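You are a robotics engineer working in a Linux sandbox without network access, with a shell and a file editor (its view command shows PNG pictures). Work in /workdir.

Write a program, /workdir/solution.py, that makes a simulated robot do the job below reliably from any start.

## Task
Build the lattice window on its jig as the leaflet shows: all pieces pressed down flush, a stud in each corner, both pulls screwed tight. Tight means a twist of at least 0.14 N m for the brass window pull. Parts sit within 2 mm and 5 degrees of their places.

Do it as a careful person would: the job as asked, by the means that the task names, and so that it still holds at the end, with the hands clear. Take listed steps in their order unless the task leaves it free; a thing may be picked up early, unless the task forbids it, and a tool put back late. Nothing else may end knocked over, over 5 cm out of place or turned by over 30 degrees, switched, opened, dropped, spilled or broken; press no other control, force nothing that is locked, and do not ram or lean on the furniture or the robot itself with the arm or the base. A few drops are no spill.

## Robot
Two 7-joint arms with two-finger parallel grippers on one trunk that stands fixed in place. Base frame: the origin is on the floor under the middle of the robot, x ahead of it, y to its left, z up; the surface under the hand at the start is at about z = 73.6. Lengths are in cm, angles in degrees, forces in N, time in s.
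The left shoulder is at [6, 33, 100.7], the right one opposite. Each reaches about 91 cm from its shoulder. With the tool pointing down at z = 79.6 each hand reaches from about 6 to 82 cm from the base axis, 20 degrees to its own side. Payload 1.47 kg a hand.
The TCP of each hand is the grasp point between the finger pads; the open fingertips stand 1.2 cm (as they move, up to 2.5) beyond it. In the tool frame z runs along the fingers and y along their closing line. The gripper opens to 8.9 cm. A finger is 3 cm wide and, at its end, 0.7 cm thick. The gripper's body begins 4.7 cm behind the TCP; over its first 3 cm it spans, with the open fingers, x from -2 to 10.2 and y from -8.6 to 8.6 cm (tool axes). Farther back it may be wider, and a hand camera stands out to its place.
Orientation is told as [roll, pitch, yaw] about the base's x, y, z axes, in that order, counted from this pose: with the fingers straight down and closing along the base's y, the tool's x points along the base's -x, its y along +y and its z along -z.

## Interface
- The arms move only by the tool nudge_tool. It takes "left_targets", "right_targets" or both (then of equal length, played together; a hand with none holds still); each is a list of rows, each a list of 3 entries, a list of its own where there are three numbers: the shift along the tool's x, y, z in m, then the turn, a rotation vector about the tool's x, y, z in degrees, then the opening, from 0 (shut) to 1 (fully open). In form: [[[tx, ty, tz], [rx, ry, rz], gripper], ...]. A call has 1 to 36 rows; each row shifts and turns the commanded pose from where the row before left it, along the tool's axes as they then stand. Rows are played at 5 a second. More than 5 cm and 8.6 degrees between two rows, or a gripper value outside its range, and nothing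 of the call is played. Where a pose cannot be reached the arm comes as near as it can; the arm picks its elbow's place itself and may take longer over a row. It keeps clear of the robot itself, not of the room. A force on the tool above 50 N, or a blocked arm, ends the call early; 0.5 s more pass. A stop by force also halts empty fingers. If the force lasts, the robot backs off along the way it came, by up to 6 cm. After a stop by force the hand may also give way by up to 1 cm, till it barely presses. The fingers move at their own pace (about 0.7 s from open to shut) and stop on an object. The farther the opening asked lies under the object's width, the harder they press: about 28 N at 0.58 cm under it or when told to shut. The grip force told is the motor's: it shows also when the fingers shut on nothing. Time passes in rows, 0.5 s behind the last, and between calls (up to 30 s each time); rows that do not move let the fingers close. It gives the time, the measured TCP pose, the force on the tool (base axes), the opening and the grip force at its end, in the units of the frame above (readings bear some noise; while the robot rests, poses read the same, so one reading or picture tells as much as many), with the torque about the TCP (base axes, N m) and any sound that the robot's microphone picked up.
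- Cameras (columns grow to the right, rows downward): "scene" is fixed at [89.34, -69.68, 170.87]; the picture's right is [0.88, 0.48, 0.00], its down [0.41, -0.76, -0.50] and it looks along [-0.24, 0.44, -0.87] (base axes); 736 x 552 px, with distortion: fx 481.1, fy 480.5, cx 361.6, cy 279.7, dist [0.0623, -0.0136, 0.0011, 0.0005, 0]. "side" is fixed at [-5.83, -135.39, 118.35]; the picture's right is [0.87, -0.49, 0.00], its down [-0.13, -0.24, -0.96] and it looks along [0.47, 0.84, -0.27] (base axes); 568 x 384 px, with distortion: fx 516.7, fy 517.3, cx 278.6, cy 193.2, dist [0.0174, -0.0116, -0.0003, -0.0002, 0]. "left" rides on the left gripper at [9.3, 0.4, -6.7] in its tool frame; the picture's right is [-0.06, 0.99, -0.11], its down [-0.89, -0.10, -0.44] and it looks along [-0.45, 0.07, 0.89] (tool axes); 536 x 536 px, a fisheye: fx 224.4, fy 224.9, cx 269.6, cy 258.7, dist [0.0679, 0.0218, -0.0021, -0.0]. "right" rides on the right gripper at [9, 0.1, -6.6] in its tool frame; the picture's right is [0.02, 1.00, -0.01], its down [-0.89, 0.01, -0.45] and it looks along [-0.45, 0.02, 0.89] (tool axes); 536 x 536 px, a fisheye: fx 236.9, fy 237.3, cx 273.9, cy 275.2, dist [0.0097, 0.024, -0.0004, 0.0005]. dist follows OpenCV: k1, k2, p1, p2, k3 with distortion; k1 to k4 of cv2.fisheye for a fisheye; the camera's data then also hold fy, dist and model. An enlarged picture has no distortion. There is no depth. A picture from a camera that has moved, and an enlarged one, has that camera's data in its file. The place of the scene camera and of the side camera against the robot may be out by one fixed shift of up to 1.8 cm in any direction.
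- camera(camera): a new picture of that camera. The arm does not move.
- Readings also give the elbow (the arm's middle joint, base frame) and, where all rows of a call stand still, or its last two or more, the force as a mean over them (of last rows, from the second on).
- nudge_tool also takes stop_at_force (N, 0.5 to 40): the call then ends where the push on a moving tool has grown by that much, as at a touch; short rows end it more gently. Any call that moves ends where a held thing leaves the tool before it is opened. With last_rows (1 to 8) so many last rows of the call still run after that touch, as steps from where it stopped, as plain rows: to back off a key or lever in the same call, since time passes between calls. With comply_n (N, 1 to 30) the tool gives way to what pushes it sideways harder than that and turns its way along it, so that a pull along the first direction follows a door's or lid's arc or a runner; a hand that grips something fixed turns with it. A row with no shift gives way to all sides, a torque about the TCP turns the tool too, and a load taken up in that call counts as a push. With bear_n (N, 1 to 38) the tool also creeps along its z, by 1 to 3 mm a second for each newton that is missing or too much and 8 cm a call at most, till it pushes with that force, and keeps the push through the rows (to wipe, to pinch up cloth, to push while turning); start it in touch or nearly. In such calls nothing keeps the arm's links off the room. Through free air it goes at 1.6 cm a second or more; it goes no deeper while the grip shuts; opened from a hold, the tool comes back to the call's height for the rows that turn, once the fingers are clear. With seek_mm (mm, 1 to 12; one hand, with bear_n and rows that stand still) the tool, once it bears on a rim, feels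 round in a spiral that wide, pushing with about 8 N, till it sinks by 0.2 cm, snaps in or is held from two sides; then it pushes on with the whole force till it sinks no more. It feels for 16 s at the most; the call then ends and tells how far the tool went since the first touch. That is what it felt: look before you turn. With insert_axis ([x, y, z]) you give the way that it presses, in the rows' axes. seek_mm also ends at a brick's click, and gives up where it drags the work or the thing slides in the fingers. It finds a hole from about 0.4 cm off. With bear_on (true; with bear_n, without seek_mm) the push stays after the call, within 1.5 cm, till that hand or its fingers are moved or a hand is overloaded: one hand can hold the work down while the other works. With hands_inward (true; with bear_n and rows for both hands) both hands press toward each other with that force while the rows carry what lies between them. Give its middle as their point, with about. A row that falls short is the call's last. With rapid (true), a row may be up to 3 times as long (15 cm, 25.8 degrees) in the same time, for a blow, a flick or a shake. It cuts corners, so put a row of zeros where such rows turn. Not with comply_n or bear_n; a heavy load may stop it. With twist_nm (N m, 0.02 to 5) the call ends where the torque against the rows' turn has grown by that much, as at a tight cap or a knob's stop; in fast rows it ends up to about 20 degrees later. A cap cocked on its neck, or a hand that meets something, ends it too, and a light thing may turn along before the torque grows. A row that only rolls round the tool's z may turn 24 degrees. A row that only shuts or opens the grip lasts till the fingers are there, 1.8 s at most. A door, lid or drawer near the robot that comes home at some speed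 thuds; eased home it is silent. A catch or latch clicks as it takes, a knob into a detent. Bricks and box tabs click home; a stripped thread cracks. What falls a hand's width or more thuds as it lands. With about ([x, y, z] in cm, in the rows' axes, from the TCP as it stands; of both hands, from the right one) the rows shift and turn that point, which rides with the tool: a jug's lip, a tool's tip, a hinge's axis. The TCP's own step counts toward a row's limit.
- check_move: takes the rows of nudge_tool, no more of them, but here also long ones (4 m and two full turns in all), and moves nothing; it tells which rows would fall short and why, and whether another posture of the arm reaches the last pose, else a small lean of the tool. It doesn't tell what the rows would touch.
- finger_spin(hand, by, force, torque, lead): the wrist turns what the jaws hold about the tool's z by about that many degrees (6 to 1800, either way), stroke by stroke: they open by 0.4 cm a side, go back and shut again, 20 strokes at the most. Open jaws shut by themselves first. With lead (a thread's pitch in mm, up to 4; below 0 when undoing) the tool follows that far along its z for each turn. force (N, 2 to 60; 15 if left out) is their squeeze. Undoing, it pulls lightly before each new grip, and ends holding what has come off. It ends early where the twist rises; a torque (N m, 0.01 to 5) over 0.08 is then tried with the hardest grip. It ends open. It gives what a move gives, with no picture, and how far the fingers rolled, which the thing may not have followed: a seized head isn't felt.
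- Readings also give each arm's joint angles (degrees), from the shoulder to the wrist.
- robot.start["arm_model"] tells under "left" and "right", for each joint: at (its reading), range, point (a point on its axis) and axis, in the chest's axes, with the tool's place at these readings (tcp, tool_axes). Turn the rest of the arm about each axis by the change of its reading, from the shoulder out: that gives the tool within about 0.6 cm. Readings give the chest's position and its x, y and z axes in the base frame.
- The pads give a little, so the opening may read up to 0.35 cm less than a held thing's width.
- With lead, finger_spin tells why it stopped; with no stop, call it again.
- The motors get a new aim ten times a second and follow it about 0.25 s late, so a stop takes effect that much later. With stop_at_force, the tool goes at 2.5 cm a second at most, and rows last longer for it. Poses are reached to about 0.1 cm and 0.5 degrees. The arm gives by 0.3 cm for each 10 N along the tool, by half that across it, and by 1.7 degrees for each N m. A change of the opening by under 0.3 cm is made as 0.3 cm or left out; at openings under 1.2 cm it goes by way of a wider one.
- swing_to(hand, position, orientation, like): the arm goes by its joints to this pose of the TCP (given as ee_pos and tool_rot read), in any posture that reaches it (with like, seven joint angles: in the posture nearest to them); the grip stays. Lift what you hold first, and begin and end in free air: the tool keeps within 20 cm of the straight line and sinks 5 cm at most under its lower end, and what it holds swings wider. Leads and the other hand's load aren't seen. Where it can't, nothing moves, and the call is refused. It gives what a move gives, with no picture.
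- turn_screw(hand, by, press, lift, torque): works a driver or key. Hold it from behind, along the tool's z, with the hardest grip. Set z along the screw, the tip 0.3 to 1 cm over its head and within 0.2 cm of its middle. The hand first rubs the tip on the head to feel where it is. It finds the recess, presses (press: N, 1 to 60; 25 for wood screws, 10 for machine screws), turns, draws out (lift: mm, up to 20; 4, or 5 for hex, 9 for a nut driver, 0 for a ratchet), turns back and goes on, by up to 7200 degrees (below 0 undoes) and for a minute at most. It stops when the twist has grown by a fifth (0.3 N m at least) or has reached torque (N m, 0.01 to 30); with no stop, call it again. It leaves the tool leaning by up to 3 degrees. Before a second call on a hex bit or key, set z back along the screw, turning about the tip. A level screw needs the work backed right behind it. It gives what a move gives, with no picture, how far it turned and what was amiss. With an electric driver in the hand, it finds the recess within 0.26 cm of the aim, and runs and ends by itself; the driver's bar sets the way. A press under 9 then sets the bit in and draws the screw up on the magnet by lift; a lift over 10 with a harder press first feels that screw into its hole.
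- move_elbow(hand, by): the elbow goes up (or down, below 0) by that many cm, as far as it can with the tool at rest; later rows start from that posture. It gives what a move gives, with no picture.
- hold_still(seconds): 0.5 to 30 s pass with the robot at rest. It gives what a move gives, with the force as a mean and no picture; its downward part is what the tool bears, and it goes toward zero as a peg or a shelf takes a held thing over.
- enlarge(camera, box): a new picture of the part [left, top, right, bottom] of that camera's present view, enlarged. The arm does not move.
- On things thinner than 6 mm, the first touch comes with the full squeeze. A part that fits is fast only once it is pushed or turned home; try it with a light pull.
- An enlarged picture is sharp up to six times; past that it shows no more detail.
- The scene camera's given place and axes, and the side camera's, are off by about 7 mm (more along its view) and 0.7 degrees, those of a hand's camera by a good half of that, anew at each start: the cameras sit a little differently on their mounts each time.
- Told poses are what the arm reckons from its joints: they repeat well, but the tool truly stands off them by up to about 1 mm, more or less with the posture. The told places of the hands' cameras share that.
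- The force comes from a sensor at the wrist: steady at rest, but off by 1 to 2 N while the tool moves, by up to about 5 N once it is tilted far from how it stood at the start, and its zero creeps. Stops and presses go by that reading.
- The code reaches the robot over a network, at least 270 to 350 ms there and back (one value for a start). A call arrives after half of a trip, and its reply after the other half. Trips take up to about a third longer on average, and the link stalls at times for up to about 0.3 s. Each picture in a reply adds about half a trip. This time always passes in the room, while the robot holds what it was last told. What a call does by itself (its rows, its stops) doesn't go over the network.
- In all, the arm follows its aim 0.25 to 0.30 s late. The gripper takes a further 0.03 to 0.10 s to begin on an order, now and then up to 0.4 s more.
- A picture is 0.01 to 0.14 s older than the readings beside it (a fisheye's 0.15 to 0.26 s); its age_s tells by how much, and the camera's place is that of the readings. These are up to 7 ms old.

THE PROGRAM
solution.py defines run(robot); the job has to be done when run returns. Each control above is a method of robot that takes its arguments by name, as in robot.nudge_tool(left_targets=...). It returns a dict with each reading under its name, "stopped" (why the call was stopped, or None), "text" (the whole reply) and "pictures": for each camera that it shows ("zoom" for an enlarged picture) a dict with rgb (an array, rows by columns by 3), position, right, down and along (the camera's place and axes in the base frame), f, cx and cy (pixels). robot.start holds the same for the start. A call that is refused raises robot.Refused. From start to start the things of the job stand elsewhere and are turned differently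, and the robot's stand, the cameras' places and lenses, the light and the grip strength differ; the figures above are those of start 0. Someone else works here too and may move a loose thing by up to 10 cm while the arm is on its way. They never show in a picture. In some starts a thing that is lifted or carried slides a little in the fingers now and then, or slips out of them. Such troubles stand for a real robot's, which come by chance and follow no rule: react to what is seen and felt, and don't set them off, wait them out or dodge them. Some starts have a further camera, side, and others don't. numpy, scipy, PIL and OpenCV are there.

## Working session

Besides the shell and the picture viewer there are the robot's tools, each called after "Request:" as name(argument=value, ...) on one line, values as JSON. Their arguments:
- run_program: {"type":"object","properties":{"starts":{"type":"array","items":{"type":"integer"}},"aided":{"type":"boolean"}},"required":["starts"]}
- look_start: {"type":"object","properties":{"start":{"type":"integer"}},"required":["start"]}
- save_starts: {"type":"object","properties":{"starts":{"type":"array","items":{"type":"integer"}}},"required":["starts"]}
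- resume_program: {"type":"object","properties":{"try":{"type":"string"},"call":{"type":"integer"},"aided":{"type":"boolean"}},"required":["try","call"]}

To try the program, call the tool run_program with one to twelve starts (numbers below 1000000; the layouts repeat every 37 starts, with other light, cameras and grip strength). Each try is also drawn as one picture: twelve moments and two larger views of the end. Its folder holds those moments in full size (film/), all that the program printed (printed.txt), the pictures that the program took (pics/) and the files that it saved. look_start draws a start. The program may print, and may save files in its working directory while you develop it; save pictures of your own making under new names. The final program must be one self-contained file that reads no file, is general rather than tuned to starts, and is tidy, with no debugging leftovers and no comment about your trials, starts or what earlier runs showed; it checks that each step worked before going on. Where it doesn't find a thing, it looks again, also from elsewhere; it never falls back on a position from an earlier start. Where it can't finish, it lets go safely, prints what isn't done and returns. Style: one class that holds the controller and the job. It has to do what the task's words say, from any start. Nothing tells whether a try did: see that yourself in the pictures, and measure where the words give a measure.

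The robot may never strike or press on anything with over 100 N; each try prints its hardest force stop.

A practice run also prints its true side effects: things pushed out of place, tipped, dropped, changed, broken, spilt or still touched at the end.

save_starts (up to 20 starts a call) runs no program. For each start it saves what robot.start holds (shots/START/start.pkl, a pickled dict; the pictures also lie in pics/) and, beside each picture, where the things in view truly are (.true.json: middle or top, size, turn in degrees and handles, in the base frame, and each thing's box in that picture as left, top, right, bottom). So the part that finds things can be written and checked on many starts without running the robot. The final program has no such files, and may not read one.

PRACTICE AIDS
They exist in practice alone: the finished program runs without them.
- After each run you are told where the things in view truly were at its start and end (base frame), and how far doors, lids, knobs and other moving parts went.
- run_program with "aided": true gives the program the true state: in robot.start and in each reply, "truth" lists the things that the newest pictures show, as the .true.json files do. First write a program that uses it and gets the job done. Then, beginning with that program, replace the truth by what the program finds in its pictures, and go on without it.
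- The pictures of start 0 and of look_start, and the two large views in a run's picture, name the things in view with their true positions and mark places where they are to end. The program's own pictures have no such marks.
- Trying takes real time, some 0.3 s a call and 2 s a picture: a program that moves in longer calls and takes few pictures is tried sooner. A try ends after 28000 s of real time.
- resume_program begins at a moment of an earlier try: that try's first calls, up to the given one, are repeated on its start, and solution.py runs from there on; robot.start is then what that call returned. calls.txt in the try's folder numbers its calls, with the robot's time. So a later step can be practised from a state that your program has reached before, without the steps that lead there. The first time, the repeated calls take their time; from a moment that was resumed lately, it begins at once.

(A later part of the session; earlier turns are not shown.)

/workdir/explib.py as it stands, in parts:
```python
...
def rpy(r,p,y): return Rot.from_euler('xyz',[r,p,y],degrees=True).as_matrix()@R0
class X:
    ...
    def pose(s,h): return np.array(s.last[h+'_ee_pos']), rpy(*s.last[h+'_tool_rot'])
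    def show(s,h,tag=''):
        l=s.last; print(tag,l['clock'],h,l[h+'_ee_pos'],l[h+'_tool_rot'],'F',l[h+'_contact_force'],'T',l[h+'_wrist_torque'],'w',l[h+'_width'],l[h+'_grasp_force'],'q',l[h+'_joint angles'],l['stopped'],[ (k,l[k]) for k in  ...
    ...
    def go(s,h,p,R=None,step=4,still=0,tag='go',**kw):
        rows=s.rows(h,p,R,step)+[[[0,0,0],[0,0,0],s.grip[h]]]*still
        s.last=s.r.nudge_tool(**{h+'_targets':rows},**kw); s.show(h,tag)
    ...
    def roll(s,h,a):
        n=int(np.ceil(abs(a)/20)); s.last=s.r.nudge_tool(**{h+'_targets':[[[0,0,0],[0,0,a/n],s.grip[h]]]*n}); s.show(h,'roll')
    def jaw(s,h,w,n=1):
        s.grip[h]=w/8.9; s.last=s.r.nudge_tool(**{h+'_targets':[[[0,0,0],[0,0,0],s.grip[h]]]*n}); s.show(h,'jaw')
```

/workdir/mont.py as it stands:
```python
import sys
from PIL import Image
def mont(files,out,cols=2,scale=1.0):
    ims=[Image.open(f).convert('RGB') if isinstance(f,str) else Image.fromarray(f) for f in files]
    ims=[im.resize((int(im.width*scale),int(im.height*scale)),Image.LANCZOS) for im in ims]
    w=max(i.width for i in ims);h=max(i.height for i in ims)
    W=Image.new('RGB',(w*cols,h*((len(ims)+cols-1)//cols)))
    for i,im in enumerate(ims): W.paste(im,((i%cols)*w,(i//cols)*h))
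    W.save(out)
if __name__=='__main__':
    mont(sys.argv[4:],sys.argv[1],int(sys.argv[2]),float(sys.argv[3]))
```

Request:
run_program(starts=[0], aided=true)

```text
start 0: the program ran to its end; ended at 134 s after 89 calls; force stops 0; side effects: none; picture: runs/004_start0/film.png
truly, at the start (base frame, cm): long frame piece middle [65.6, 11.3, 74.5], turned -6.0 degrees; long frame piece middle [67.2, 15.2, 74.5], turned -6.0 degrees; long lattice bar middle [75.3, 23.7, 74.5], turned -1.0 degrees; long lattice bar middle [60.8, -48.8, 74.5], turned -2.0 degrees; long lattice bar middle [63.2, -40.3, 74.5], turned 172.0 degrees; short frame piece middle [58.6, -64.2, 74.5], turned -165.0 degrees; short frame piece middle [68.5, -35.3, 74.5], turned 174.0 degrees; short lattice bar middle [75.0, 35.7, 74.5], turned 163.0 degrees; short lattice bar middle [62.3, -45.0, 74.5], turned 2.0 degrees; short lattice bar middle [66.9, -30.1, 74.5], turned 168.0 degrees; short lattice bar middle [52.3, -54.7, 74.5], turned 11.0 degrees; short lattice bar middle [66.2, 31.5, 74.5], turned -4.0 degrees; iron corner stud middle [44.4, -12.6, 75.0], turned 21.0 degrees; iron corner stud middle [47.0, -26.4, 75.0], turned 175.0 degrees; iron corner stud middle [53.5, -27.9, 75.0], turned 179.0 degrees; iron corner stud middle [53.4, -32.6, 75.0], turned -83.0 degrees
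truly, at the end (base frame, cm): long frame piece middle [65.6, 11.3, 74.5], turned -6.0 degrees; long frame piece middle [67.2, 15.2, 74.5], turned -6.0 degrees; long lattice bar middle [75.3, 23.7, 74.5], turned -1.0 degrees; long lattice bar middle [60.8, -48.8, 74.5], turned -2.0 degrees; long lattice bar middle [63.2, -40.3, 74.5], turned 172.0 degrees; short frame piece middle [58.6, -64.2, 74.5], turned -165.0 degrees; short frame piece middle [68.5, -35.3, 74.5], turned 174.0 degrees; short lattice bar middle [75.0, 35.7, 74.5], turned 163.0 degrees; short lattice bar middle [62.3, -45.0, 74.5], turned 2.0 degrees; short lattice bar middle [66.9, -30.1, 74.5], turned 168.0 degrees; short lattice bar middle [52.3, -54.7, 74.5], turned 11.0 degrees; short lattice bar middle [66.2, 31.5, 74.5], turned -4.0 degrees; iron corner stud middle [44.4, -12.6, 75.0], turned 21.0 degrees; iron corner stud middle [47.0, -26.4, 75.0], turned 175.0 degrees; iron corner stud middle [53.5, -27.9, 75.0], turned 179.0 degrees; iron corner stud middle [53.4, -32.6, 75.0], turned -83.0 degrees
 short by 1.4 cm and 0.0 degrees; no clear posture reaches the last pose from here; it does with the tool turned by [0.0, -15.0, 0.0] degrees about the base axes)
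{'stopped': None, 'text': 'every row is in reach', 'every row is in reach': '', 'truth': [{'name': 'long frame piece', 'centre': [65.6, 11.3, 74.5], 'size': [30.0, 2.4, 1.8], 'yaw': -6.0, 'tilt': 0, 'foot_top_z': [73.6, 75.4]}, {'name': 'long frame piece', 'centre': [67.2, 15.2, 74.5], 'size': [30.0, 2.4, 1.8], 'yaw': -6.0, 'tilt': 0, 'foot_top_z': [73.6, 75.4]}, {'name': 'long lattice bar', 'centre': [75.3, 23.7, 74.5], 'size': [30.0, 1.2, 1.8], 'yaw': -1.0, 'tilt': 0, 'foot_top_z': [73.6, 75.4]}, {'name': 'long lattice bar', 'centre': [60.8, -48.8, 74.5], 'size': [30.0, 1.2, 1.8], 'yaw': -2.0, 'tilt': 0, 'foot_top_z': [73.6, 75.4]}, {'name': 'long lattice bar', 'centre': [63.2, -40.3, 74.5], 'size': [30.0, 1.2, 1.8], 'yaw': 172.0, 'tilt': 0, 'foot_top_z': [73.6, 75.4]}, {'name': 'short frame piece', 'centre': [58.6, -64.2, 74.5], 'size': [22.0, 2.4, 1.8], 'yaw': -165.0, 'tilt': 0, 'foot_top_z': [73.6, 75.4]}, {'name': 'short frame piece', 'centre': [68.5, -35.3, 74.5], 'size': [22.0, 2.4, 1.8], 'yaw': 174.0, 'tilt': 0, 'foot_top_z': [73.6, 75.4]}, {'name': 'short lattice bar', 'centre': [75.0, 35.7, 74.5], 'size': [22.0, 1.2, 1.8], 'yaw': 163.0, 'tilt': 0, 'foot_top_z': [73.6, 75.4]}, {'name': 'short lattice bar', 'centre': [62.3, -45.0, 74.5], 'size': [22.0, 1.2, 1.8], 'yaw': 2.0, 'tilt': 0, 'foot_top_z': [73.6, 75.4]}, {'name': 'short lattice bar', 'centre': [66.9, -30.1, 74.5], 'size': [22.0, 1.2, 1.8], 'yaw': 168.0, 'tilt': 0, 'foot_top_z': [73.6, 75.4]}, {'name': 'short lattice bar', 'centre': [52.3, -54.7, 74.5], 'size': [22.0, 1.2, 1.8], 'yaw': 11.0, 'tilt': 0, 'foot_top_z': [73.6, 75.4]}, {'name': 'short lattice bar', 'centre': [66.2, 31.5, 74.5], 'size': [22.0, 1.2, 1.8], 'yaw': -4.0, 'tilt': 0, 'foot_top_z': [73.6, 75.4]}, {'name': 'iron corner stud', 'centre':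 [44.4, -12.6, 75.0], 'size': [1.6, 1.6, 3.0], 'yaw': 21.0, 'tilt': 0, 'foot_top_z': [73.6, 76.5]}, {'name': 'iron corner stud', 'centre': [47.0, -26.4, 75.0], 'size': [1.6, 1.6, 3.0], 'yaw': 175.0, 'tilt': 0, 'foot_top_z': [73.6, 76.5]}, {'name': 'iron corner stud', 'centre': [53.5, -27.9, 75.0], 'size': [1.6, 1.6, 3.0], 'yaw': 179.0, 'tilt': 0, 'foot_top_z': [73.6, 76.5]}, {'name': 'iron corner stud', 'centre': [53.4, -32.6, 75.0], 'size': [1.6, 1.6, 3.0], 'yaw': -83.0, 'tilt': 0, 'foot_top_z': [73.6, 76.5]}], 'pictures': {}}
```

```bash
cd /workdir; cat runs/004_start0/printed.txt | cut -c1-260
```

```text
go 2.5 left [39.9, 34.98, 105.01] [-0.1, -0.1, 59.8] F [0.3, -0.4, 0.1] T [0.06, 0.05, -0.01] w 8.88 0.1 q [-5.7, -27.3, 1.9, 129.2, 0.8, 78.0, -124.4] None []
roll 5.2 right [52.08, -34.7, 101.81] [0.0, -0.1, 179.7] F [-0.1, 0.2, 0.3] T [-0.02, -0.01, 0.0] w 8.88 0.1 q [63.0, -7.1, -62.2, 112.0, -6.5, 71.6, 3.4] None []
jaw 6.5 right [52.08, -34.72, 101.82] [0.0, -0.1, -180.0] F [-0.1, 0.2, 0.0] T [-0.03, -0.01, -0.01] w 8.88 0.0 q [63.1, -7.1, -62.3, 111.9, -6.6, 71.6, 3.1] None []
jaw 7.8 right [52.08, -34.72, 101.82] [0.0, -0.1, -180.0] F [0.1, 0.2, -0.1] T [-0.03, 0.01, 0.0] w 8.88 0.0 q [63.1, -7.1, -62.3, 111.9, -6.6, 71.6, 3.1] None []
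jaw 9.1 right [52.08, -34.72, 101.82] [0.0, -0.1, -180.0] F [0.0, 0.2, 0.0] T [-0.03, -0.01, 0.0] w 8.88 0.1 q [63.1, -7.1, -62.3, 111.9, -6.6, 71.6, 3.1] None []
go 12.3 right [55.99, -9.14, 95.07] [0.1, 25.0, -179.8] F [-0.1, 0.0, 0.2] T [0.01, -0.01, -0.01] w 8.88 0.0 q [71.3, 5.4, -43.8, 123.4, -15.2, 31.4, 39.6] None []
jaw 14.3 right [55.92, -9.05, 94.97] [0.1, 25.0, -179.8] F [0.1, 0.1, -0.2] T [0.0, 0.0, -0.01] w 8.88 0.0 q [71.3, 5.5, -43.7, 123.4, -15.1, 31.3, 39.8] None []
go 15.8 right [56.02, -9.0, 95.06] [0.1, 25.0, -179.8] F [0.0, -0.2, -0.1] T [0.03, -0.01, 0.01] w 8.88 0.0 q [71.2, 5.6, -43.6, 123.1, -14.9, 31.5, 39.6] None []
go 18.4 right [58.02, -15.02, 85.02] [0.0, 25.1, 179.8] F [-0.3, 0.4, 0.4] T [-0.04, -0.03, -0.03] w 8.88 0.0 q [59.4, 17.5, -38.4, 130.7, 2.8, 12.3, 22.1] None []
jaw 19.8 right [58.0, -15.03, 84.99] [0.0, 25.1, 179.8] F [-0.2, 0.3, 0.1] T [-0.04, -0.03, -0.02] w 8.88 0.2 q [59.5, 17.6, -38.5, 130.7, 2.7, 12.3, 22.2] None []
go 21.3 right [58.0, -15.03, 84.99] [0.0, 25.1, 179.8] F [-0.1, 0.3, 0.0] T [-0.03, -0.01, -0.02] w 8.88 0.0 q [59.5, 17.6, -38.5, 130.7, 2.7, 12.3, 22.2] None []
go 24.1 right [58.05, -1.95, 85.01] [0.0, 25.1, -179.9] F [0.6, -0.3, -0.1] T [0.04, 0.04, 0.01] w 8.88 0.1 q [68.0, 28.0, -36.3, 115.6, 2.9, 20.9, 35.3] None []
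jaw 25.4 right [57.97, -1.94, 85.02] [-0.1, 25.1, -179.8] F [-0.2, 0.0, 0.1] T [0.02, -0.03, 0.0] w 8.88 0.1 q [67.9, 27.8, -36.1, 115.8, 3.0, 20.7, 35.1] None []
go 26.9 right [58.04, -2.04, 84.99] [-0.1, 25.1, -179.9] F [-0.1, 0.1, 0.1] T [-0.01, -0.02, -0.01] w 8.88 0.0 q [67.8, 27.8, -36.1, 115.9, 3.0, 20.6, 35.0] None []
go 31.4 right [64.0, -11.94, 89.99] [-0.3, 10.0, -90.1] F [-0.1, 0.0, 0.3] T [-0.01, -0.02, 0.0] w 8.88 0.1 q [20.0, 29.8, -4.0, 88.5, 13.5, 59.8, -80.0] None []
jaw 32.7 right [64.0, -11.93, 90.01] [-0.2, 10.0, -90.2] F [-0.2, 0.1, 0.2] T [-0.02, -0.04, 0.0] w 8.88 0.0 q [20.0, 29.8, -4.0, 88.6, 13.5, 59.7, -79.9] None []
go 34.2 right [63.97, -12.06, 90.03] [-0.2, 10.0, -90.2] F [-0.4, 0.1, 0.0] T [-0.01, -0.05, 0.0] w 8.88 0.1 q [19.9, 29.6, -4.0, 88.8, 13.5, 59.7, -80.0] None []
go 40.9 right [64.03, -5.98, 89.98] [-0.1, -0.2, 89.9] F [-0.3, -0.3, 0.1] T [0.05, -0.04, 0.0] w 8.88 0.1 q [48.3, 41.8, -34.8, 75.5, 24.1, 69.8, 102.3] None []
jaw 42.2 right [63.96, -5.92, 89.91] [-0.1, -0.2, 90.0] F [-0.4, -0.1, 0.2] T [0.02, -0.07, 0.0] w 8.88 0.1 q [48.3, 41.8, -34.8, 75.5, 24.0, 69.8, 102.2] None []
go 43.6 right [64.02, -6.05, 90.02] [-0.1, -0.2, 90.0] F [-0.3, 0.0, 0.3] T [0.01, -0.06, 0.0] w 8.88 0.1 q [48.2, 41.7, -34.8, 75.4, 24.0, 70.0, 102.1] None []
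go 48.1 right [47.96, -8.04, 86.04] [0.3, 24.8, -179.9] F [-0.2, 0.1, 0.0] T [0.0, -0.03, -0.01] w 8.88 0.1 q [74.5, 4.6, -42.4, 139.5, -33.2, 19.1, 62.6] None []
jaw 49.4 right [47.98, -8.03, 86.03] [0.3, 24.8, -179.9] F [-0.2, -0.1, 0.1] T [0.03, -0.03, 0.0] w 8.88 0.1 q [74.5, 4.6, -42.4, 139.4, -33.2, 19.1, 62.7] None []
go 50.9 right [47.98, -8.03, 86.04] [0.3, 24.8, -179.9] F [-0.2, 0.0, 0.1] T [0.01, -0.03, 0.0] w 8.88 0.0 q [74.5, 4.6, -42.4, 139.4, -33.2, 19.1, 62.7] None []
go 54.5 right [58.17, -37.92, 87.99] [-0.2, 25.2, -179.8] F [0.0, 0.5, 0.6] T [-0.05, 0.01, -0.02] w 8.88 0.0 q [43.6, 8.3, -47.4, 135.5, 28.7, 15.4, -28.5] None []
jaw 55.9 right [58.12, -38.01, 87.91] [0.0, 25.2, -179.9] F [-0.1, 0.0, 0.2] T [0.02, 0.0, 0.01] w 8.88 0.1 q [43.7, 8.4, -47.5, 135.7, 28.5, 15.1, -28.2] None []
go 57.4 right [57.96, -37.97, 88.0] [0.0, 25.2, -179.9] F [0.2, 0.2, 0.1] T [-0.01, 0.03, -0.01] w 8.88 0.0 q [44.2, 7.9, -48.0, 136.0, 27.5, 15.0, -27.5] None []
go 61.8 right [58.11, 7.9, 88.2] [-0.1, 24.8, 179.8] F [-0.2, 0.2, 0.5] T [-0.04, -0.01, -0.02] w 8.88 0.1 q [78.2, 39.0, -43.8, 97.0, 14.7, 35.1, 35.0] None []
jaw 63.0 right [58.11, 7.94, 88.22] [-0.3, 24.8, 179.9] F [-0.3, 0.1, 0.1] T [-0.01, -0.04, 0.0] w 8.88 0.1 q [78.1, 38.9, -43.7, 97.1, 14.8, 34.9, 34.8] None []
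go 64.5 right [58.04, 8.06, 87.98] [0.2, 25.0, -179.9] F [-0.2, 0.2, 0.3] T [-0.01, -0.01, -0.01] w 8.88 0.1 q [78.4, 39.3, -43.9, 96.9, 14.5, 34.9, 35.2] None []
1.08 times; it has an f, cx and cy of its own
go 68.1 right [61.9, -10.1, 79.98] [-0.3, 0.0, 179.9] F [-0.1, -0.3, 0.4] T [0.04, -0.03, 0.01] w 8.88 0.0 q [47.9, 41.6, -32.0, 92.9, 26.4, 53.1, 6.3] None []
jaw 69.7 right [61.87, -10.05, 79.96] [-0.2, 0.0, 180.0] F [-0.2, -0.1, 0.4] T [0.02, -0.03, 0.01] w 0.0 23.0 q [47.9, 41.6, -32.0, 93.0, 26.4, 53.0, 6.4] None []
touch 73.7 right [61.94, -10.06, 77.19] [-0.2, 0.0, 180.0] F [-0.2, 0.0, 0.5] T [-0.01, -0.03, 0.01] w 0.0 22.7 q [46.8, 44.3, -30.3, 93.0, 27.6, 50.2, 5.7] stopped in row 16 (right hand): the force on the tool changed by as much as was asked; the commanded po
clock: 73.7
left_ee_pos: [39.94, 34.97, 105.01]
left_tool_rot: [-0.1, -0.1, 59.8]
left_contact_force: [-0.1, 0.0, 0.1]
left_wrist_torque: [0.0, -0.01, 0.0]
left_width: 8.88
left_grasp_force: 0.1
left_joint angles: [-5.6, -27.3, 1.8, 129.2, 0.8, 78.0, -124.4]
left_elbow: [-2.7, 32.0, 129.1]
right_ee_pos: [61.94, -10.06, 77.19]
right_tool_rot: [-0.2, 0.0, 180.0]
right_contact_force: [-0.2, 0.0, 0.5]
right_wrist_torque: [-0.01, -0.03, 0.01]
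right_width: 0.0
right_grasp_force: 22.7
right_joint angles: [46.8, 44.3, -30.3, 93.0, 27.6, 50.2, 5.7]
right_elbow: [24.2, -17.51, 118.48]
right joints allow a turn about the tool's z of: [180.0, -230.0]
chest position: [0.0, 0.0, 100.7]
chest axes: [[1.0, 0.0, 0.0], [0.0, 1.0, 0.0], [0.0, 0.0, 1.0]]
stopped in row 16 (right hand): the force on the tool changed by as much as was asked; the commanded pose now lies on the row's line, as far along as the tool got
jaw 75.2 right [61.94, -10.05, 77.19] [-0.2, 0.0, 180.0] F [-0.2, 0.2, 0.2] T [-0.02, -0.03, 0.01] w 0.0 22.9 q [46.8, 44.3, -30.3, 93.0, 27.6, 50.2, 5.7] None []
go 76.3 right [61.97, -10.0, 78.53] [0.2, 0.2, 180.0] F [-0.3, 0.1, 0.0] T [-0.01, -0.06, 0.01] w 0.0 22.0 q [47.5, 43.1, -31.1, 92.8, 26.4, 51.5, 6.6] None []
jaw 77.7 right [61.98, -9.98, 78.54] [0.2, 0.2, 180.0] F [-0.2, 0.2, 0.0] T [-0.02, -0.04, 0.01] w 1.2 0.1 q [47.4, 43.1, -31.1, 92.8, 26.4, 51.5, 6.6] None []
touch 80.4 right [61.99, -9.99, 77.28] [0.2, 0.2, 180.0] F [-0.2, -0.3, 0.5] T [0.03, -0.01, 0.01] w 1.2 0.1 q [46.9, 44.3, -30.3, 92.8, 26.9, 50.2, 6.3] stopped in row 8 (right hand): the force on the tool changed by as much as was asked; the commanded pose n
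jaw 81.8 right [61.99, -9.99, 77.28] [0.2, 0.2, 180.0] F [-0.1, -0.2, 0.2] T [0.03, -0.01, 0.01] w 1.2 0.0 q [46.9, 44.3, -30.3, 92.9, 26.9, 50.2, 6.3] None []
go 83.0 right [61.88, -10.03, 78.44] [0.0, -0.5, 180.0] F [-0.2, 0.2, 0.0] T [-0.02, -0.04, 0.01] w 1.2 0.1 q [46.7, 43.3, -30.5, 92.3, 26.3, 52.3, 6.5] None []
jaw 84.3 right [61.92, -10.03, 78.48] [0.0, -0.5, 180.0] F [-0.1, 0.1, 0.1] T [-0.01, -0.02, 0.01] w 2.4 0.0 q [46.7, 43.2, -30.5, 92.2, 26.3, 52.3, 6.5] None []
touch 86.9 right [62.04, -9.99, 77.29] [-0.1, -0.2, 180.0] F [-0.4, 0.1, 0.7] T [0.0, -0.03, 0.01] w 2.4 0.0 q [46.2, 44.4, -29.7, 92.3, 26.9, 50.7, 6.2] stopped in row 9 (right hand): the force on the tool changed by as much as was asked; the commanded pose n
jaw 88.4 right [62.05, -10.0, 77.29] [-0.1, -0.2, 180.0] F [-0.2, 0.0, 0.3] T [0.0, -0.04, 0.01] w 2.4 0.0 q [46.2, 44.4, -29.7, 92.3, 26.9, 50.7, 6.1] None []
go 89.4 right [61.94, -10.03, 78.49] [-0.1, -0.2, 180.0] F [-0.3, 0.1, 0.2] T [0.0, -0.05, 0.01] w 2.4 0.1 q [46.6, 43.0, -30.2, 92.7, 26.2, 51.7, 6.5] None []
jaw 90.7 right [61.94, -10.01, 78.51] [0.1, 0.0, 179.9] F [-0.2, -0.2, 0.1] T [0.04, -0.03, 0.01] w 4.0 0.0 q [46.8, 43.0, -30.4, 92.8, 26.0, 51.6, 6.8] None []
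touch 93.3 right [61.97, -10.02, 77.16] [0.1, 0.0, 179.9] F [-0.3, -0.1, 0.5] T [0.01, -0.04, 0.01] w 4.0 0.1 q [46.2, 44.3, -29.6, 92.7, 26.5, 50.2, 6.4] stopped in row 9 (right hand): the force on the tool changed by as much as was asked; the commanded pose 
jaw 94.8 right [61.97, -10.02, 77.16] [0.1, 0.0, 179.9] F [-0.2, 0.0, 0.2] T [0.0, -0.04, 0.01] w 4.0 0.0 q [46.3, 44.3, -29.6, 92.7, 26.5, 50.2, 6.5] None []
go 95.9 right [62.0, -9.97, 78.44] [0.1, 0.0, 179.9] F [-0.3, 0.1, 0.0] T [-0.01, -0.04, 0.01] w 4.0 0.1 q [46.5, 43.1, -30.0, 92.5, 25.7, 51.6, 7.0] None []
jaw 97.4 right [62.03, -9.97, 78.47] [0.1, 0.0, 179.9] F [-0.1, 0.1, 0.0] T [-0.01, -0.02, 0.01] w 6.0 0.0 q [46.5, 43.1, -30.0, 92.5, 25.7, 51.6, 7.0] None []
touch 100.4 right [62.01, -9.96, 76.88] [0.1, 0.0, 179.9] F [-0.3, -0.3, 0.9] T [0.01, -0.05, 0.01] w 6.0 0.1 q [45.9, 44.6, -29.1, 92.6, 26.4, 49.9, 6.6] stopped in row 11 (right hand): the force on the tool changed by as much as was asked; the commanded pose
jaw 102.0 right [62.01, -9.95, 76.88] [0.1, 0.0, 179.9] F [-0.4, -0.1, 0.5] T [-0.01, -0.05, 0.01] w 6.0 0.1 q [45.9, 44.6, -29.1, 92.6, 26.4, 49.9, 6.6] None []
go 103.0 right [61.91, -10.1, 78.44] [0.2, 0.0, 179.9] F [-0.7, 0.0, 0.0] T [0.0, -0.09, 0.01] w 6.0 0.0 q [46.3, 42.8, -29.7, 92.9, 25.4, 51.3, 7.1] None []
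jaw 104.4 right [62.0, -10.02, 78.48] [0.1, 0.0, 179.9] F [-0.4, 0.1, 0.2] T [0.0, -0.06, 0.01] w 8.88 0.0 q [46.2, 42.9, -29.7, 92.6, 25.4, 51.4, 7.1] None []
touch 108.4 right [62.01, -10.03, 75.98] [0.1, 0.0, 179.9] F [-0.2, 0.1, 0.8] T [-0.03, -0.03, 0.02] w 8.88 0.0 q [45.3, 45.3, -28.2, 92.8, 26.4, 48.8, 6.5] stopped in row 15 (right hand): the force on the tool changed by as much as was asked; the commanded po
jaw 109.9 right [62.01, -10.03, 75.98] [0.1, 0.0, 179.9] F [-0.2, 0.1, 0.5] T [-0.03, -0.04, 0.01] w 8.88 0.4 q [45.3, 45.3, -28.2, 92.8, 26.4, 48.8, 6.5] None []
go 111.8 right [61.98, -10.02, 78.4] [-0.4, -0.1, 179.9] F [-0.1, 0.1, 0.0] T [-0.01, -0.01, 0.01] w 8.88 0.0 q [45.5, 42.6, -28.8, 92.9, 25.4, 51.0, 6.9] None []
jaw 114.3 right [61.97, -10.01, 78.51] [-0.4, -0.1, 179.9] F [0.0, 0.0, 0.0] T [0.0, 0.0, 0.01] w 0.0 22.9 q [45.5, 42.4, -28.9, 92.9, 25.3, 51.1, 7.0] None []
touch 118.5 right [62.06, -10.05, 77.19] [-0.4, 0.0, 179.8] F [-0.3, -0.3, 1.3] T [-0.09, -0.08, 0.0] w 0.0 22.2 q [44.8, 43.8, -28.0, 92.9, 25.7, 49.7, 6.8] stopped in row 13 (right hand): the force on the tool changed by as much as was asked; the commanded p
jaw 120.0 right [62.02, -10.0, 77.19] [0.0, 0.2, 179.9] F [-0.3, 0.2, 0.3] T [-0.02, -0.02, 0.01] w 0.0 22.3 q [45.3, 43.8, -28.2, 93.0, 25.3, 49.5, 7.2] None []
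jaw 121.4 right [62.02, -9.99, 77.19] [0.0, 0.2, 179.9] F [-0.3, 0.0, 0.2] T [0.01, -0.05, 0.01] w 0.0 22.4 q [45.3, 43.8, -28.2, 93.0, 25.3, 49.5, 7.2] None []
jaw 122.9 right [62.02, -9.99, 77.19] [0.0, 0.2, 179.9] F [-0.3, 0.1, 0.1] T [-0.01, -0.04, 0.01] w 0.0 23.0 q [45.3, 43.8, -28.2, 93.0, 25.3, 49.5, 7.2] None []
go 124.4 right [62.04, -9.99, 77.19] [0.0, 0.1, 179.9] F [-2.5, -0.7, 5.0] T [-0.03, 0.12, 0.01] w 0.0 22.3 q [45.2, 43.8, -28.1, 92.9, 25.4, 49.6, 7.1] None []
jaw 125.9 right [62.04, -9.99, 77.19] [0.0, 0.1, 179.9] F [-2.5, -0.8, 5.0] T [-0.03, 0.12, 0.02] w 0.0 22.8 q [45.2, 43.9, -28.1, 92.8, 25.4, 49.6, 7.1] None []
jaw 127.4 right [62.04, -9.99, 77.19] [0.0, 0.1, 179.9] F [-2.6, -0.7, 5.0] T [-0.04, 0.12, 0.02] w 0.0 22.9 q [45.2, 43.9, -28.1, 92.8, 25.3, 49.6, 7.1] None []
jaw 128.9 right [62.04, -9.99, 77.19] [0.0, 0.1, 179.9] F [-2.7, -0.8, 5.0] T [-0.03, 0.09, 0.02] w 0.0 22.7 q [45.2, 43.9, -28.1, 92.8, 25.3, 49.6, 7.1] None []
go 130.1 right [61.9, -10.0, 79.71] [0.0, -0.1, -179.7] F [-0.1, 0.3, 0.1] T [-0.03, -0.02, 0.01] w 0.0 23.1 q [45.7, 41.2, -28.9, 92.7, 23.7, 52.4, 7.8] None []
72 every row is in reach
73 every row is in reach
74 every row is in reach
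75 every row is in reach
76 right hand would fall short: row 4 (row 4: the arm is stretched; short by 1.4 cm and 0.0 degrees; no clear posture reaches the last pose from here; it does with the tool turned by [0.0, -15.0, 0.0] degrees about the base axes)
{'stopped': None, 'text': 'every row is in reach', 'every row is in reach': '', 'truth': [{'name': 'long frame piece', 'centre': [65.6, 11.3, 74.5], 'size': [30.0, 2.4, 1.8], 'yaw': -6.0, 'tilt': 0, 'foot_top_z': [73.6, 75.4]}, {'name': 'long frame piece', 'ce
```

```bash
cd /workdir; ls runs/004_start0/pics/*.png | xargs -n1 basename | tr '\n' ' '; P=runs/004_start0/pics; python3 mont.py m1.png 3 1 $P/001_right.png $P/003_right.png $P/004_zoom.png $P/012_zoom.png $P/013_right.png $P/017_right.png
```

```text
000_left.png 000_right.png 000_scene.png 000_side.png 011_right.png 012_zoom.png 017_right.png 018_zoom.png 023_right.png 024_zoom.png 029_right.png 030_zoom.png 035_right.png 036_zoom.png 041_right.png 042_zoom.png 047_right.png 048_zoom.png 053_right.png 054_zoom.png 089_right.png 107_zoom.png 108_zoom.png Traceback (most recent call last):
  File "/workdir/mont.py", line 11, in <module>
    mont(sys.argv[4:],sys.argv[1],int(sys.argv[2]),float(sys.argv[3]))
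    ~~~~^^^^^^^^^^^^^^^^^^^^^^^^^^^^^^^^^^^^^^^^^^^^^^^^^^^^^^^^^^^^^^
  File "/workdir/mont.py", line 4, in mont
    ims=[Image.open(f).convert('RGB') if isinstance(f,str) else Image.fromarray(f) for f in files]
         ~~~~~~~~~~^^^
    fp = builtins.open(filename, "rb")
FileNotFoundError: [Errno 2] No such file or directory: 'runs/004_start0/pics/001_right.png'
```

View /workdir/m1.png

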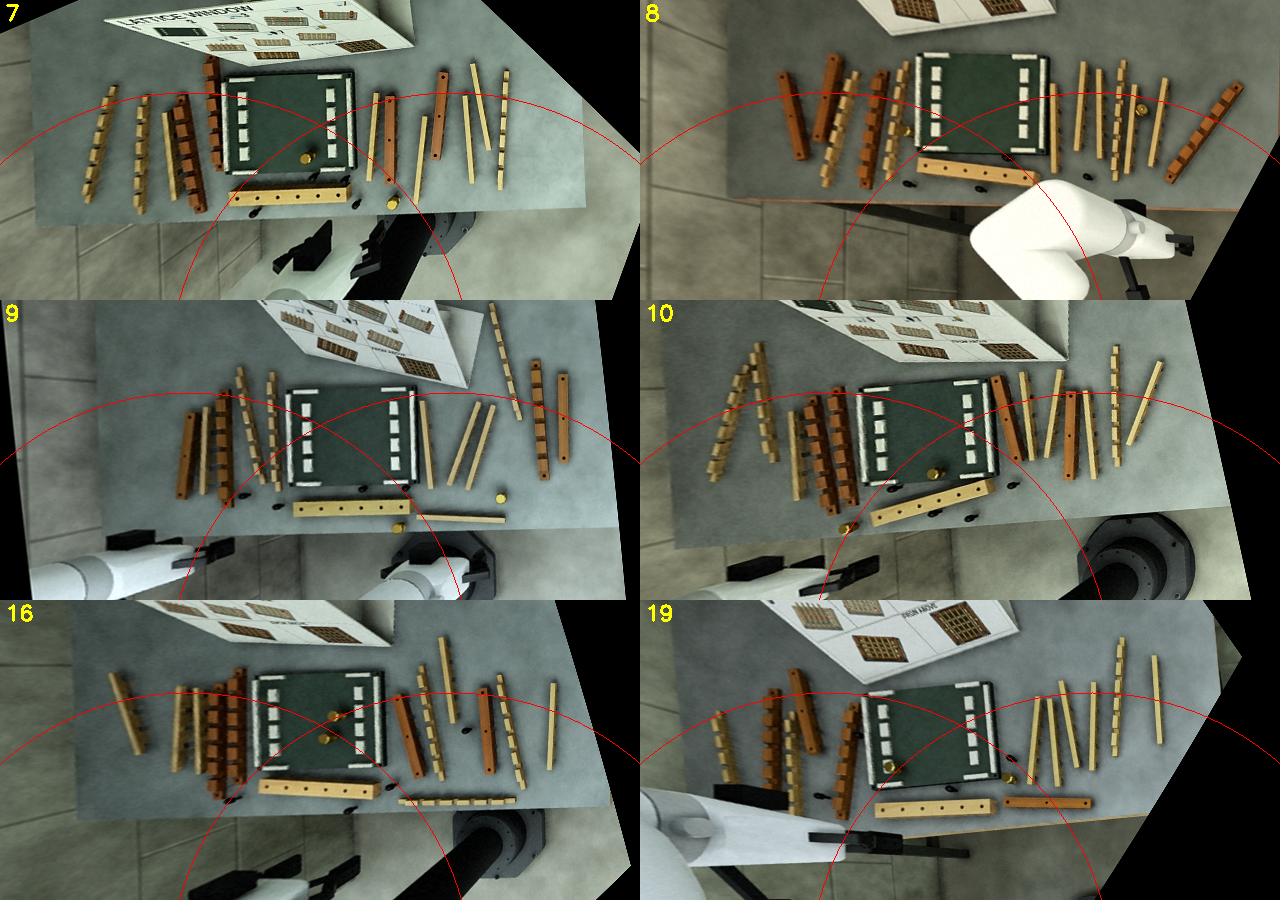

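```bash
cd /workdir; P=runs/004_start0/pics; python3 mont.py m1.png 3 1 $P/011_right.png $P/018_zoom.png $P/042_zoom.png $P/047_right.png $P/054_zoom.png $P/089_right.png && cat $P/018_zoom.json
```

```text
{"position": [63.44, -15.15, 94.72], "right": [0.0107, -0.9997, 0.0213], "down": [-0.9994, -0.01, 0.0334], "along": [-0.0332, -0.0216, -0.9992], "f": 255.4, "cx": 281.9, "cy": 344.6, "age_s": 0.2}
```

View /workdir/m1.png

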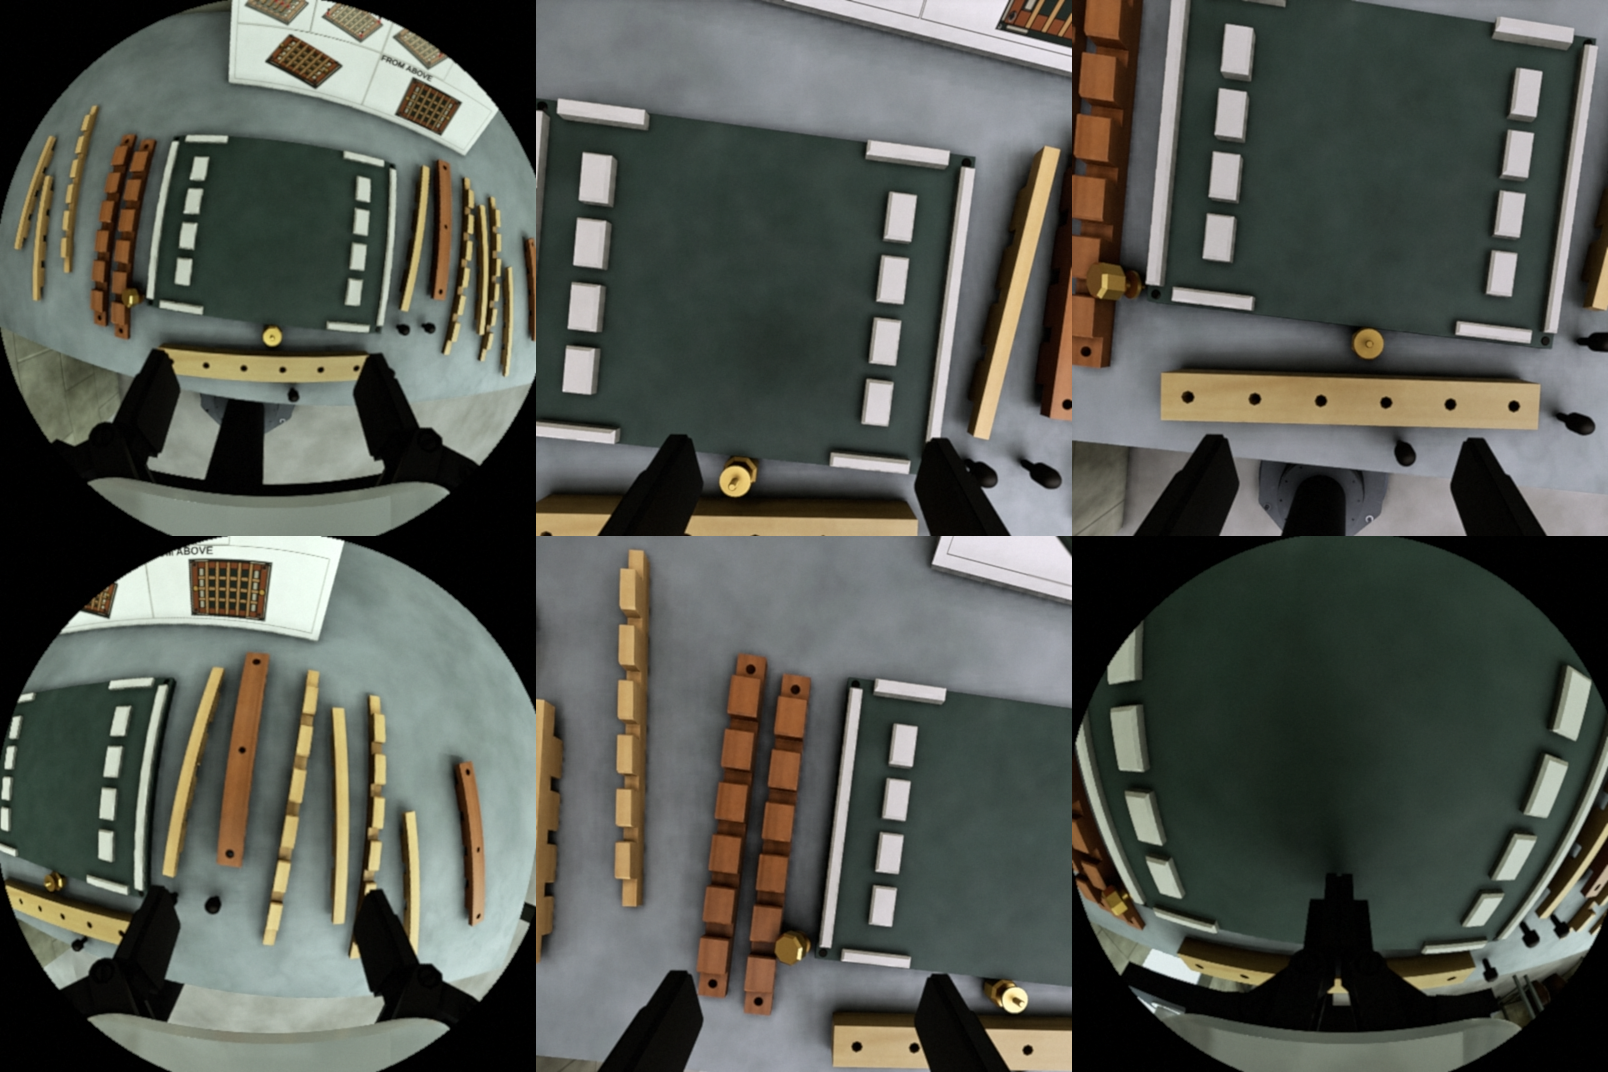

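```bash
cd /workdir; cat explib.py > solution.py; cat >> solution.py <<'EOF'
def run(robot):
    x=X(robot); h='right'; show=x.show; x.show=lambda *a:None
    x.go('left',[40,35,105],rpy(0,0,60))
    x.roll(h,180)
    def zoom(h,P,half):
        import sys; sys.path.insert(0,'/workdir')
        p,R=x.pose(h); c0=robot.start['pictures'][h]; p0=np.array(robot.start[h+'_ee_pos']); Rs=rpy(*robot.start[h+'_tool_rot'])
        Q=Rs@(R.T@(np.array(P)-p))+p0-c0['position']; c=np.array([Q@c0['right'],Q@c0['down'],Q@c0['along']])
        r=np.hypot(c[0],c[1]); th=np.arctan2(r,c[2]); u,v=c[:2]/r*th*c0['f']+[c0['cx'],c0['cy']]
        robot.enlarge(camera=h,box=[int(u-half),int(v-half),int(u+half),int(v+half)])
    x.go(h,[66,7,84],rpy(0,25,180),still=3); zoom(h,[72,7,75],130)
    x.go(h,[50,7,84],rpy(0,25,180),still=3); zoom(h,[56,7,75],130)
    x.go(h,[54,-31,84],rpy(0,25,180),still=3); zoom(h,[58,-31,75],130)
    x.go(h,[62,-12,78.5],rpy(0,-15,180),still=3); zoom(h,[52.5,-8,75],45); 
    x.go(h,[62,-6,78.5],rpy(0,-15,115),still=3); zoom(h,[55.5,9,75],45); 
    x.go(h,[62,-14,78.5],rpy(0,-15,240),still=3); zoom(h,[53.5,-27.9,75],45); 
    x.go(h,[62,-14,90],rpy(0,0,180),still=3)
    for step,n in (([0.0002,0,0],8),([0,0.0002,0],8),([0,0,0.0002],8),([0,0,0.003],8)):
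        out=[]
        for i in range(n):
            r=robot.nudge_tool(right_targets=[[step,[0,0,0],1]]); out.append(r['right_ee_pos']+r['right_tool_rot'])
        print(step); print(np.array(out).T)
    for rot in ([0,0,0.1],[0,0.1,0]):
        out=[]
        for i in range(8):
            r=robot.nudge_tool(right_targets=[[[0,0,0],rot,1]]); out.append(r['right_ee_pos']+r['right_tool_rot'])
        print(rot); print(np.array(out).T)
    x.last=r
    x.go(h,[50,-15,100],rpy(0,0,180),still=3)
    x.go('left',[50,25,95],rpy(0,0,90),still=3)
    x.go('left',[50,20,95],rpy(0,80,90),still=3); show('left')
    x.jaw(h,2.4); show(h); zoom('left',[52,-15,106],90); x.roll(h,90); x.jaw(h,2.4,3); show(h); zoom('left',[50,-15,106],90); zoom('left',[50,-15,101],45)
    x.jaw(h,8.9); zoom('left',[50,-15,106],90)
    print('.'*1500)
EOF
```

```text
(no output)
```

Request:
run_program(starts=[0], aided=true)

```text
start 0: the program ran to its end; ended at 103 s after 74 calls; force stops 0; side effects: none; picture: runs/005_start0/film.png
truly, at the start (base frame, cm): long frame piece middle [65.6, 11.3, 74.5], turned -6.0 degrees; long frame piece middle [67.2, 15.2, 74.5], turned -6.0 degrees; long lattice bar middle [75.3, 23.7, 74.5], turned -1.0 degrees; long lattice bar middle [60.8, -48.8, 74.5], turned -2.0 degrees; long lattice bar middle [63.2, -40.3, 74.5], turned 172.0 degrees; short frame piece middle [58.6, -64.2, 74.5], turned -165.0 degrees; short frame piece middle [68.5, -35.3, 74.5], turned 174.0 degrees; short lattice bar middle [75.0, 35.7, 74.5], turned 163.0 degrees; short lattice bar middle [62.3, -45.0, 74.5], turned 2.0 degrees; short lattice bar middle [66.9, -30.1, 74.5], turned 168.0 degrees; short lattice bar middle [52.3, -54.7, 74.5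], turned 11.0 degrees; short lattice bar middle [66.2, 31.5, 74.5], turned -4.0 degrees; iron corner stud middle [44.4, -12.6, 75.0], turned 21.0 degrees; iron corner stud middle [47.0, -26.4, 75.0], turned 175.0 degrees; iron corner stud middle [53.5, -27.9, 75.0], turned 179.0 degrees; iron corner stud middle [53.4, -32.6, 75.0], turned -83.0 degrees
truly, at the end (base frame, cm): long frame piece middle [65.6, 11.3, 74.5], turned -6.0 degrees; long frame piece middle [67.2, 15.2, 74.5], turned -6.0 degrees; long lattice bar middle [75.3, 23.7, 74.5], turned -1.0 degrees; long lattice bar middle [60.8, -48.8, 74.5], turned -2.0 degrees; long lattice bar middle [63.2, -40.3, 74.5], turned 172.0 degrees; short frame piece middle [58.6, -64.2, 74.5], turned -165.0 degrees; short frame piece middle [68.5, -35.3, 74.5], turned 174.0 degrees; short lattice bar middle [75.0, 35.7, 74.5], turned 163.0 degrees; short lattice bar middle [62.3, -45.0, 74.5], turned 2.0 degrees; short lattice bar middle [66.9, -30.1, 74.5], turned 168.0 degrees; short lattice bar middle [52.3, -54.7, 74.5], turned 11.0 degrees; short lattice bar middle [66.2, 31.5, 74.5], turned -4.0 degrees; iron corner stud middle [44.4, -12.6, 75.0], turned 21.0 degrees; iron corner stud middle [47.0, -26.4, 75.0], turned 175.0 degrees; iron corner stud middle [53.5, -27.9, 75.0], turned 179.0 degrees; iron corner stud middle [53.4, -32.6, 75.0], turned -83.0 degrees
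1  6.219e+01  6.218e+01
   6.218e+01  6.218e+01]
 [-1.419e+01 -1.419e+01 -1.419e+01 -1.419e+01 -1.418e+01 -1.420e+01
  -1.419e+01 -1.420e+01]
 [ 8.744e+01  8.744e+01  8.744e+01  8.745e+01  8.747e+01  8.744e+01
   8.745e+01  8.744e+01]
 [ 3.000e-01  3.000e-01  3.000e-01  3.000e-01  0.000e+00  1.000e-01
   1.000e-01  1.000e-01]
 [ 3.000e-01  3.000e-01  3.000e-01  3.000e-01  7.000e-01  7.000e-01
   7.000e-01  7.000e-01]
 [ 1.797e+02  1.797e+02  1.797e+02  1.797e+02  1.797e+02  1.797e+02
   1.797e+02  1.797e+02]]
 93.9 left [49.94, 20.04, 94.97] [-0.4, 80.0, 89.6] F [-0.3, -0.1, -0.1] T [-0.09, -0.03, 0.05] w 8.88 0.1 q [-16.6, 16.6, 2.1, 125.1, 72.0, 90.6, -143.1] None []
 95.6 right [49.92, -14.92, 99.96] [0.3, 0.2, 179.7] F [-0.2, 0.1, 0.3] T [-0.02, -0.03, 0.01] w 2.36 0.1 q [66.3, -0.3, -43.7, 111.8, -0.6, 68.3, 23.1] None []
 99.6 right [49.94, -14.89, 99.91] [-0.3, 0.1, 89.9] F [-0.3, 0.1, 0.1] T [0.0, -0.05, 0.01] w 2.36 0.0 q [62.2, -0.2, -39.6, 111.8, -0.4, 68.1, 112.8] None []
.........................................................................................................................................................................................................................................................................................................................................................................................................................................................................................................................................................................................................................................................................................................................................................................................................................................................................................................................................................................................................................................................................................................................................................................................................................................................................................................................................................................................................................................................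...................................................................................................
```

```bash
cd /workdir; cat runs/005_start0/printed.txt | cut -c1-120; python3 mont.py m1.png 3 1 $(ls runs/005_start0/pics/*_zoom.png | head -9)
```

```text
[0.0002, 0, 0]
[[  61.99   61.99   62.08   62.08   62.08   62.08   62.08   62.17]
 [ -14.04  -14.04  -13.99  -13.99  -13.99  -13.99  -13.99  -13.96]
 [  90.02   90.02   90.02   90.04   90.03   90.04   90.04   90.  ]
 [   0.3     0.3     0.3     0.3     0.3     0.3     0.3     0.3 ]
 [   0.3     0.3     0.2     0.3     0.3     0.3     0.3     0.2 ]
 [-179.8  -179.8  -179.8  -179.8  -179.8  -179.8  -179.8  -179.8 ]]
[0, 0.0002, 0]
[[  62.16   62.16   62.2    62.2    62.16   62.17   62.17   62.2 ]
 [ -13.96  -13.97  -14.04  -14.03  -14.08  -14.09  -14.09  -14.17]
 [  90.     89.99   90.01   90.01   90.01   89.98   89.99   90.  ]
 [   0.3     0.3     0.3     0.3     0.3     0.3     0.3     0.3 ]
 [   0.3     0.3     0.3     0.3     0.3     0.3     0.3     0.3 ]
 [-179.8  -179.8  -179.8  -179.8  -179.8  -179.8  -179.8  -179.8 ]]
[0, 0, 0.0002]
[[  62.19   62.19   62.19   62.21   62.2    62.2    62.2    62.2 ]
 [ -14.16  -14.16  -14.16  -14.17  -14.17  -14.17  -14.17  -14.17]
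 [  89.99   89.99   89.99   89.89   89.89   89.89   89.89   89.89]
 [   0.3     0.3     0.3     0.3     0.3     0.3     0.3     0.3 ]
 [   0.3     0.3     0.3     0.3     0.3     0.3     0.3     0.3 ]
 [-179.8  -179.8  -179.8  -179.8  -179.8  -179.8  -179.8  -179.8 ]]
[0, 0, 0.003]
[[  62.14   62.12   62.15   62.21   62.13   62.16   62.17   62.18]
 [ -14.2   -14.23  -14.18  -14.16  -14.21  -14.2   -14.21  -14.19]
 [  89.56   89.24   88.95   88.66   88.33   88.04   87.73   87.42]
 [   0.3     0.3     0.3     0.3     0.3     0.3     0.3     0.3 ]
 [   0.3     0.2     0.3     0.3     0.3     0.3     0.2     0.2 ]
 [-179.8  -179.8  -179.8  -179.8  -179.8  -179.8  -179.8  -179.8 ]]
[0, 0, 0.1]
[[  62.2    62.19   62.19   62.19   62.2    62.19   62.19   62.19]
 [ -14.19  -14.19  -14.19  -14.19  -14.19  -14.19  -14.19  -14.19]
 [  87.45   87.44   87.44   87.44   87.45   87.44   87.44   87.44]
 [   0.3     0.3     0.3     0.3     0.3     0.3     0.3     0.3 ]
 [   0.3     0.3     0.3     0.3     0.3     0.3     0.3     0.3 ]
 [-179.8  -179.8  -179.8  -179.8   179.7   179.7   179.7   179.7 ]]
[0, 0.1, 0]
[[ 6.219e+01  6.219e+01  6.219e+01  6.219e+01  6.219e+01  6.218e+01
   6.218e+01  6.218e+01]
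 [-1.419e+01 -1.419e+01 -1.419e+01 -1.419e+01 -1.418e+01 -1.420e+01
  -1.419e+01 -1.420e+01]
 [ 8.744e+01  8.744e+01  8.744e+01  8.745e+01  8.747e+01  8.744e+01
   8.745e+01  8.744e+01]
 [ 3.000e-01  3.000e-01  3.000e-01  3.000e-01  0.000e+00  1.000e-01
   1.000e-01  1.000e-01]
 [ 3.000e-01  3.000e-01  3.000e-01  3.000e-01  7.000e-01  7.000e-01
   7.000e-01  7.000e-01]
 [ 1.797e+02  1.797e+02  1.797e+02  1.797e+02  1.797e+02  1.797e+02
   1.797e+02  1.797e+02]]
 93.9 left [49.94, 20.04, 94.97] [-0.4, 80.0, 89.6] F [-0.3, -0.1, -0.1] T [-0.09, -0.03, 0.05] w 8.88 0.1 q [-16.6, 16.
 95.6 right [49.92, -14.92, 99.96] [0.3, 0.2, 179.7] F [-0.2, 0.1, 0.3] T [-0.02, -0.03, 0.01] w 2.36 0.1 q [66.3, -0.3,
 99.6 right [49.94, -14.89, 99.91] [-0.3, 0.1, 89.9] F [-0.3, 0.1, 0.1] T [0.0, -0.05, 0.01] w 2.36 0.0 q [62.2, -0.2, -
........................................................................................................................
```

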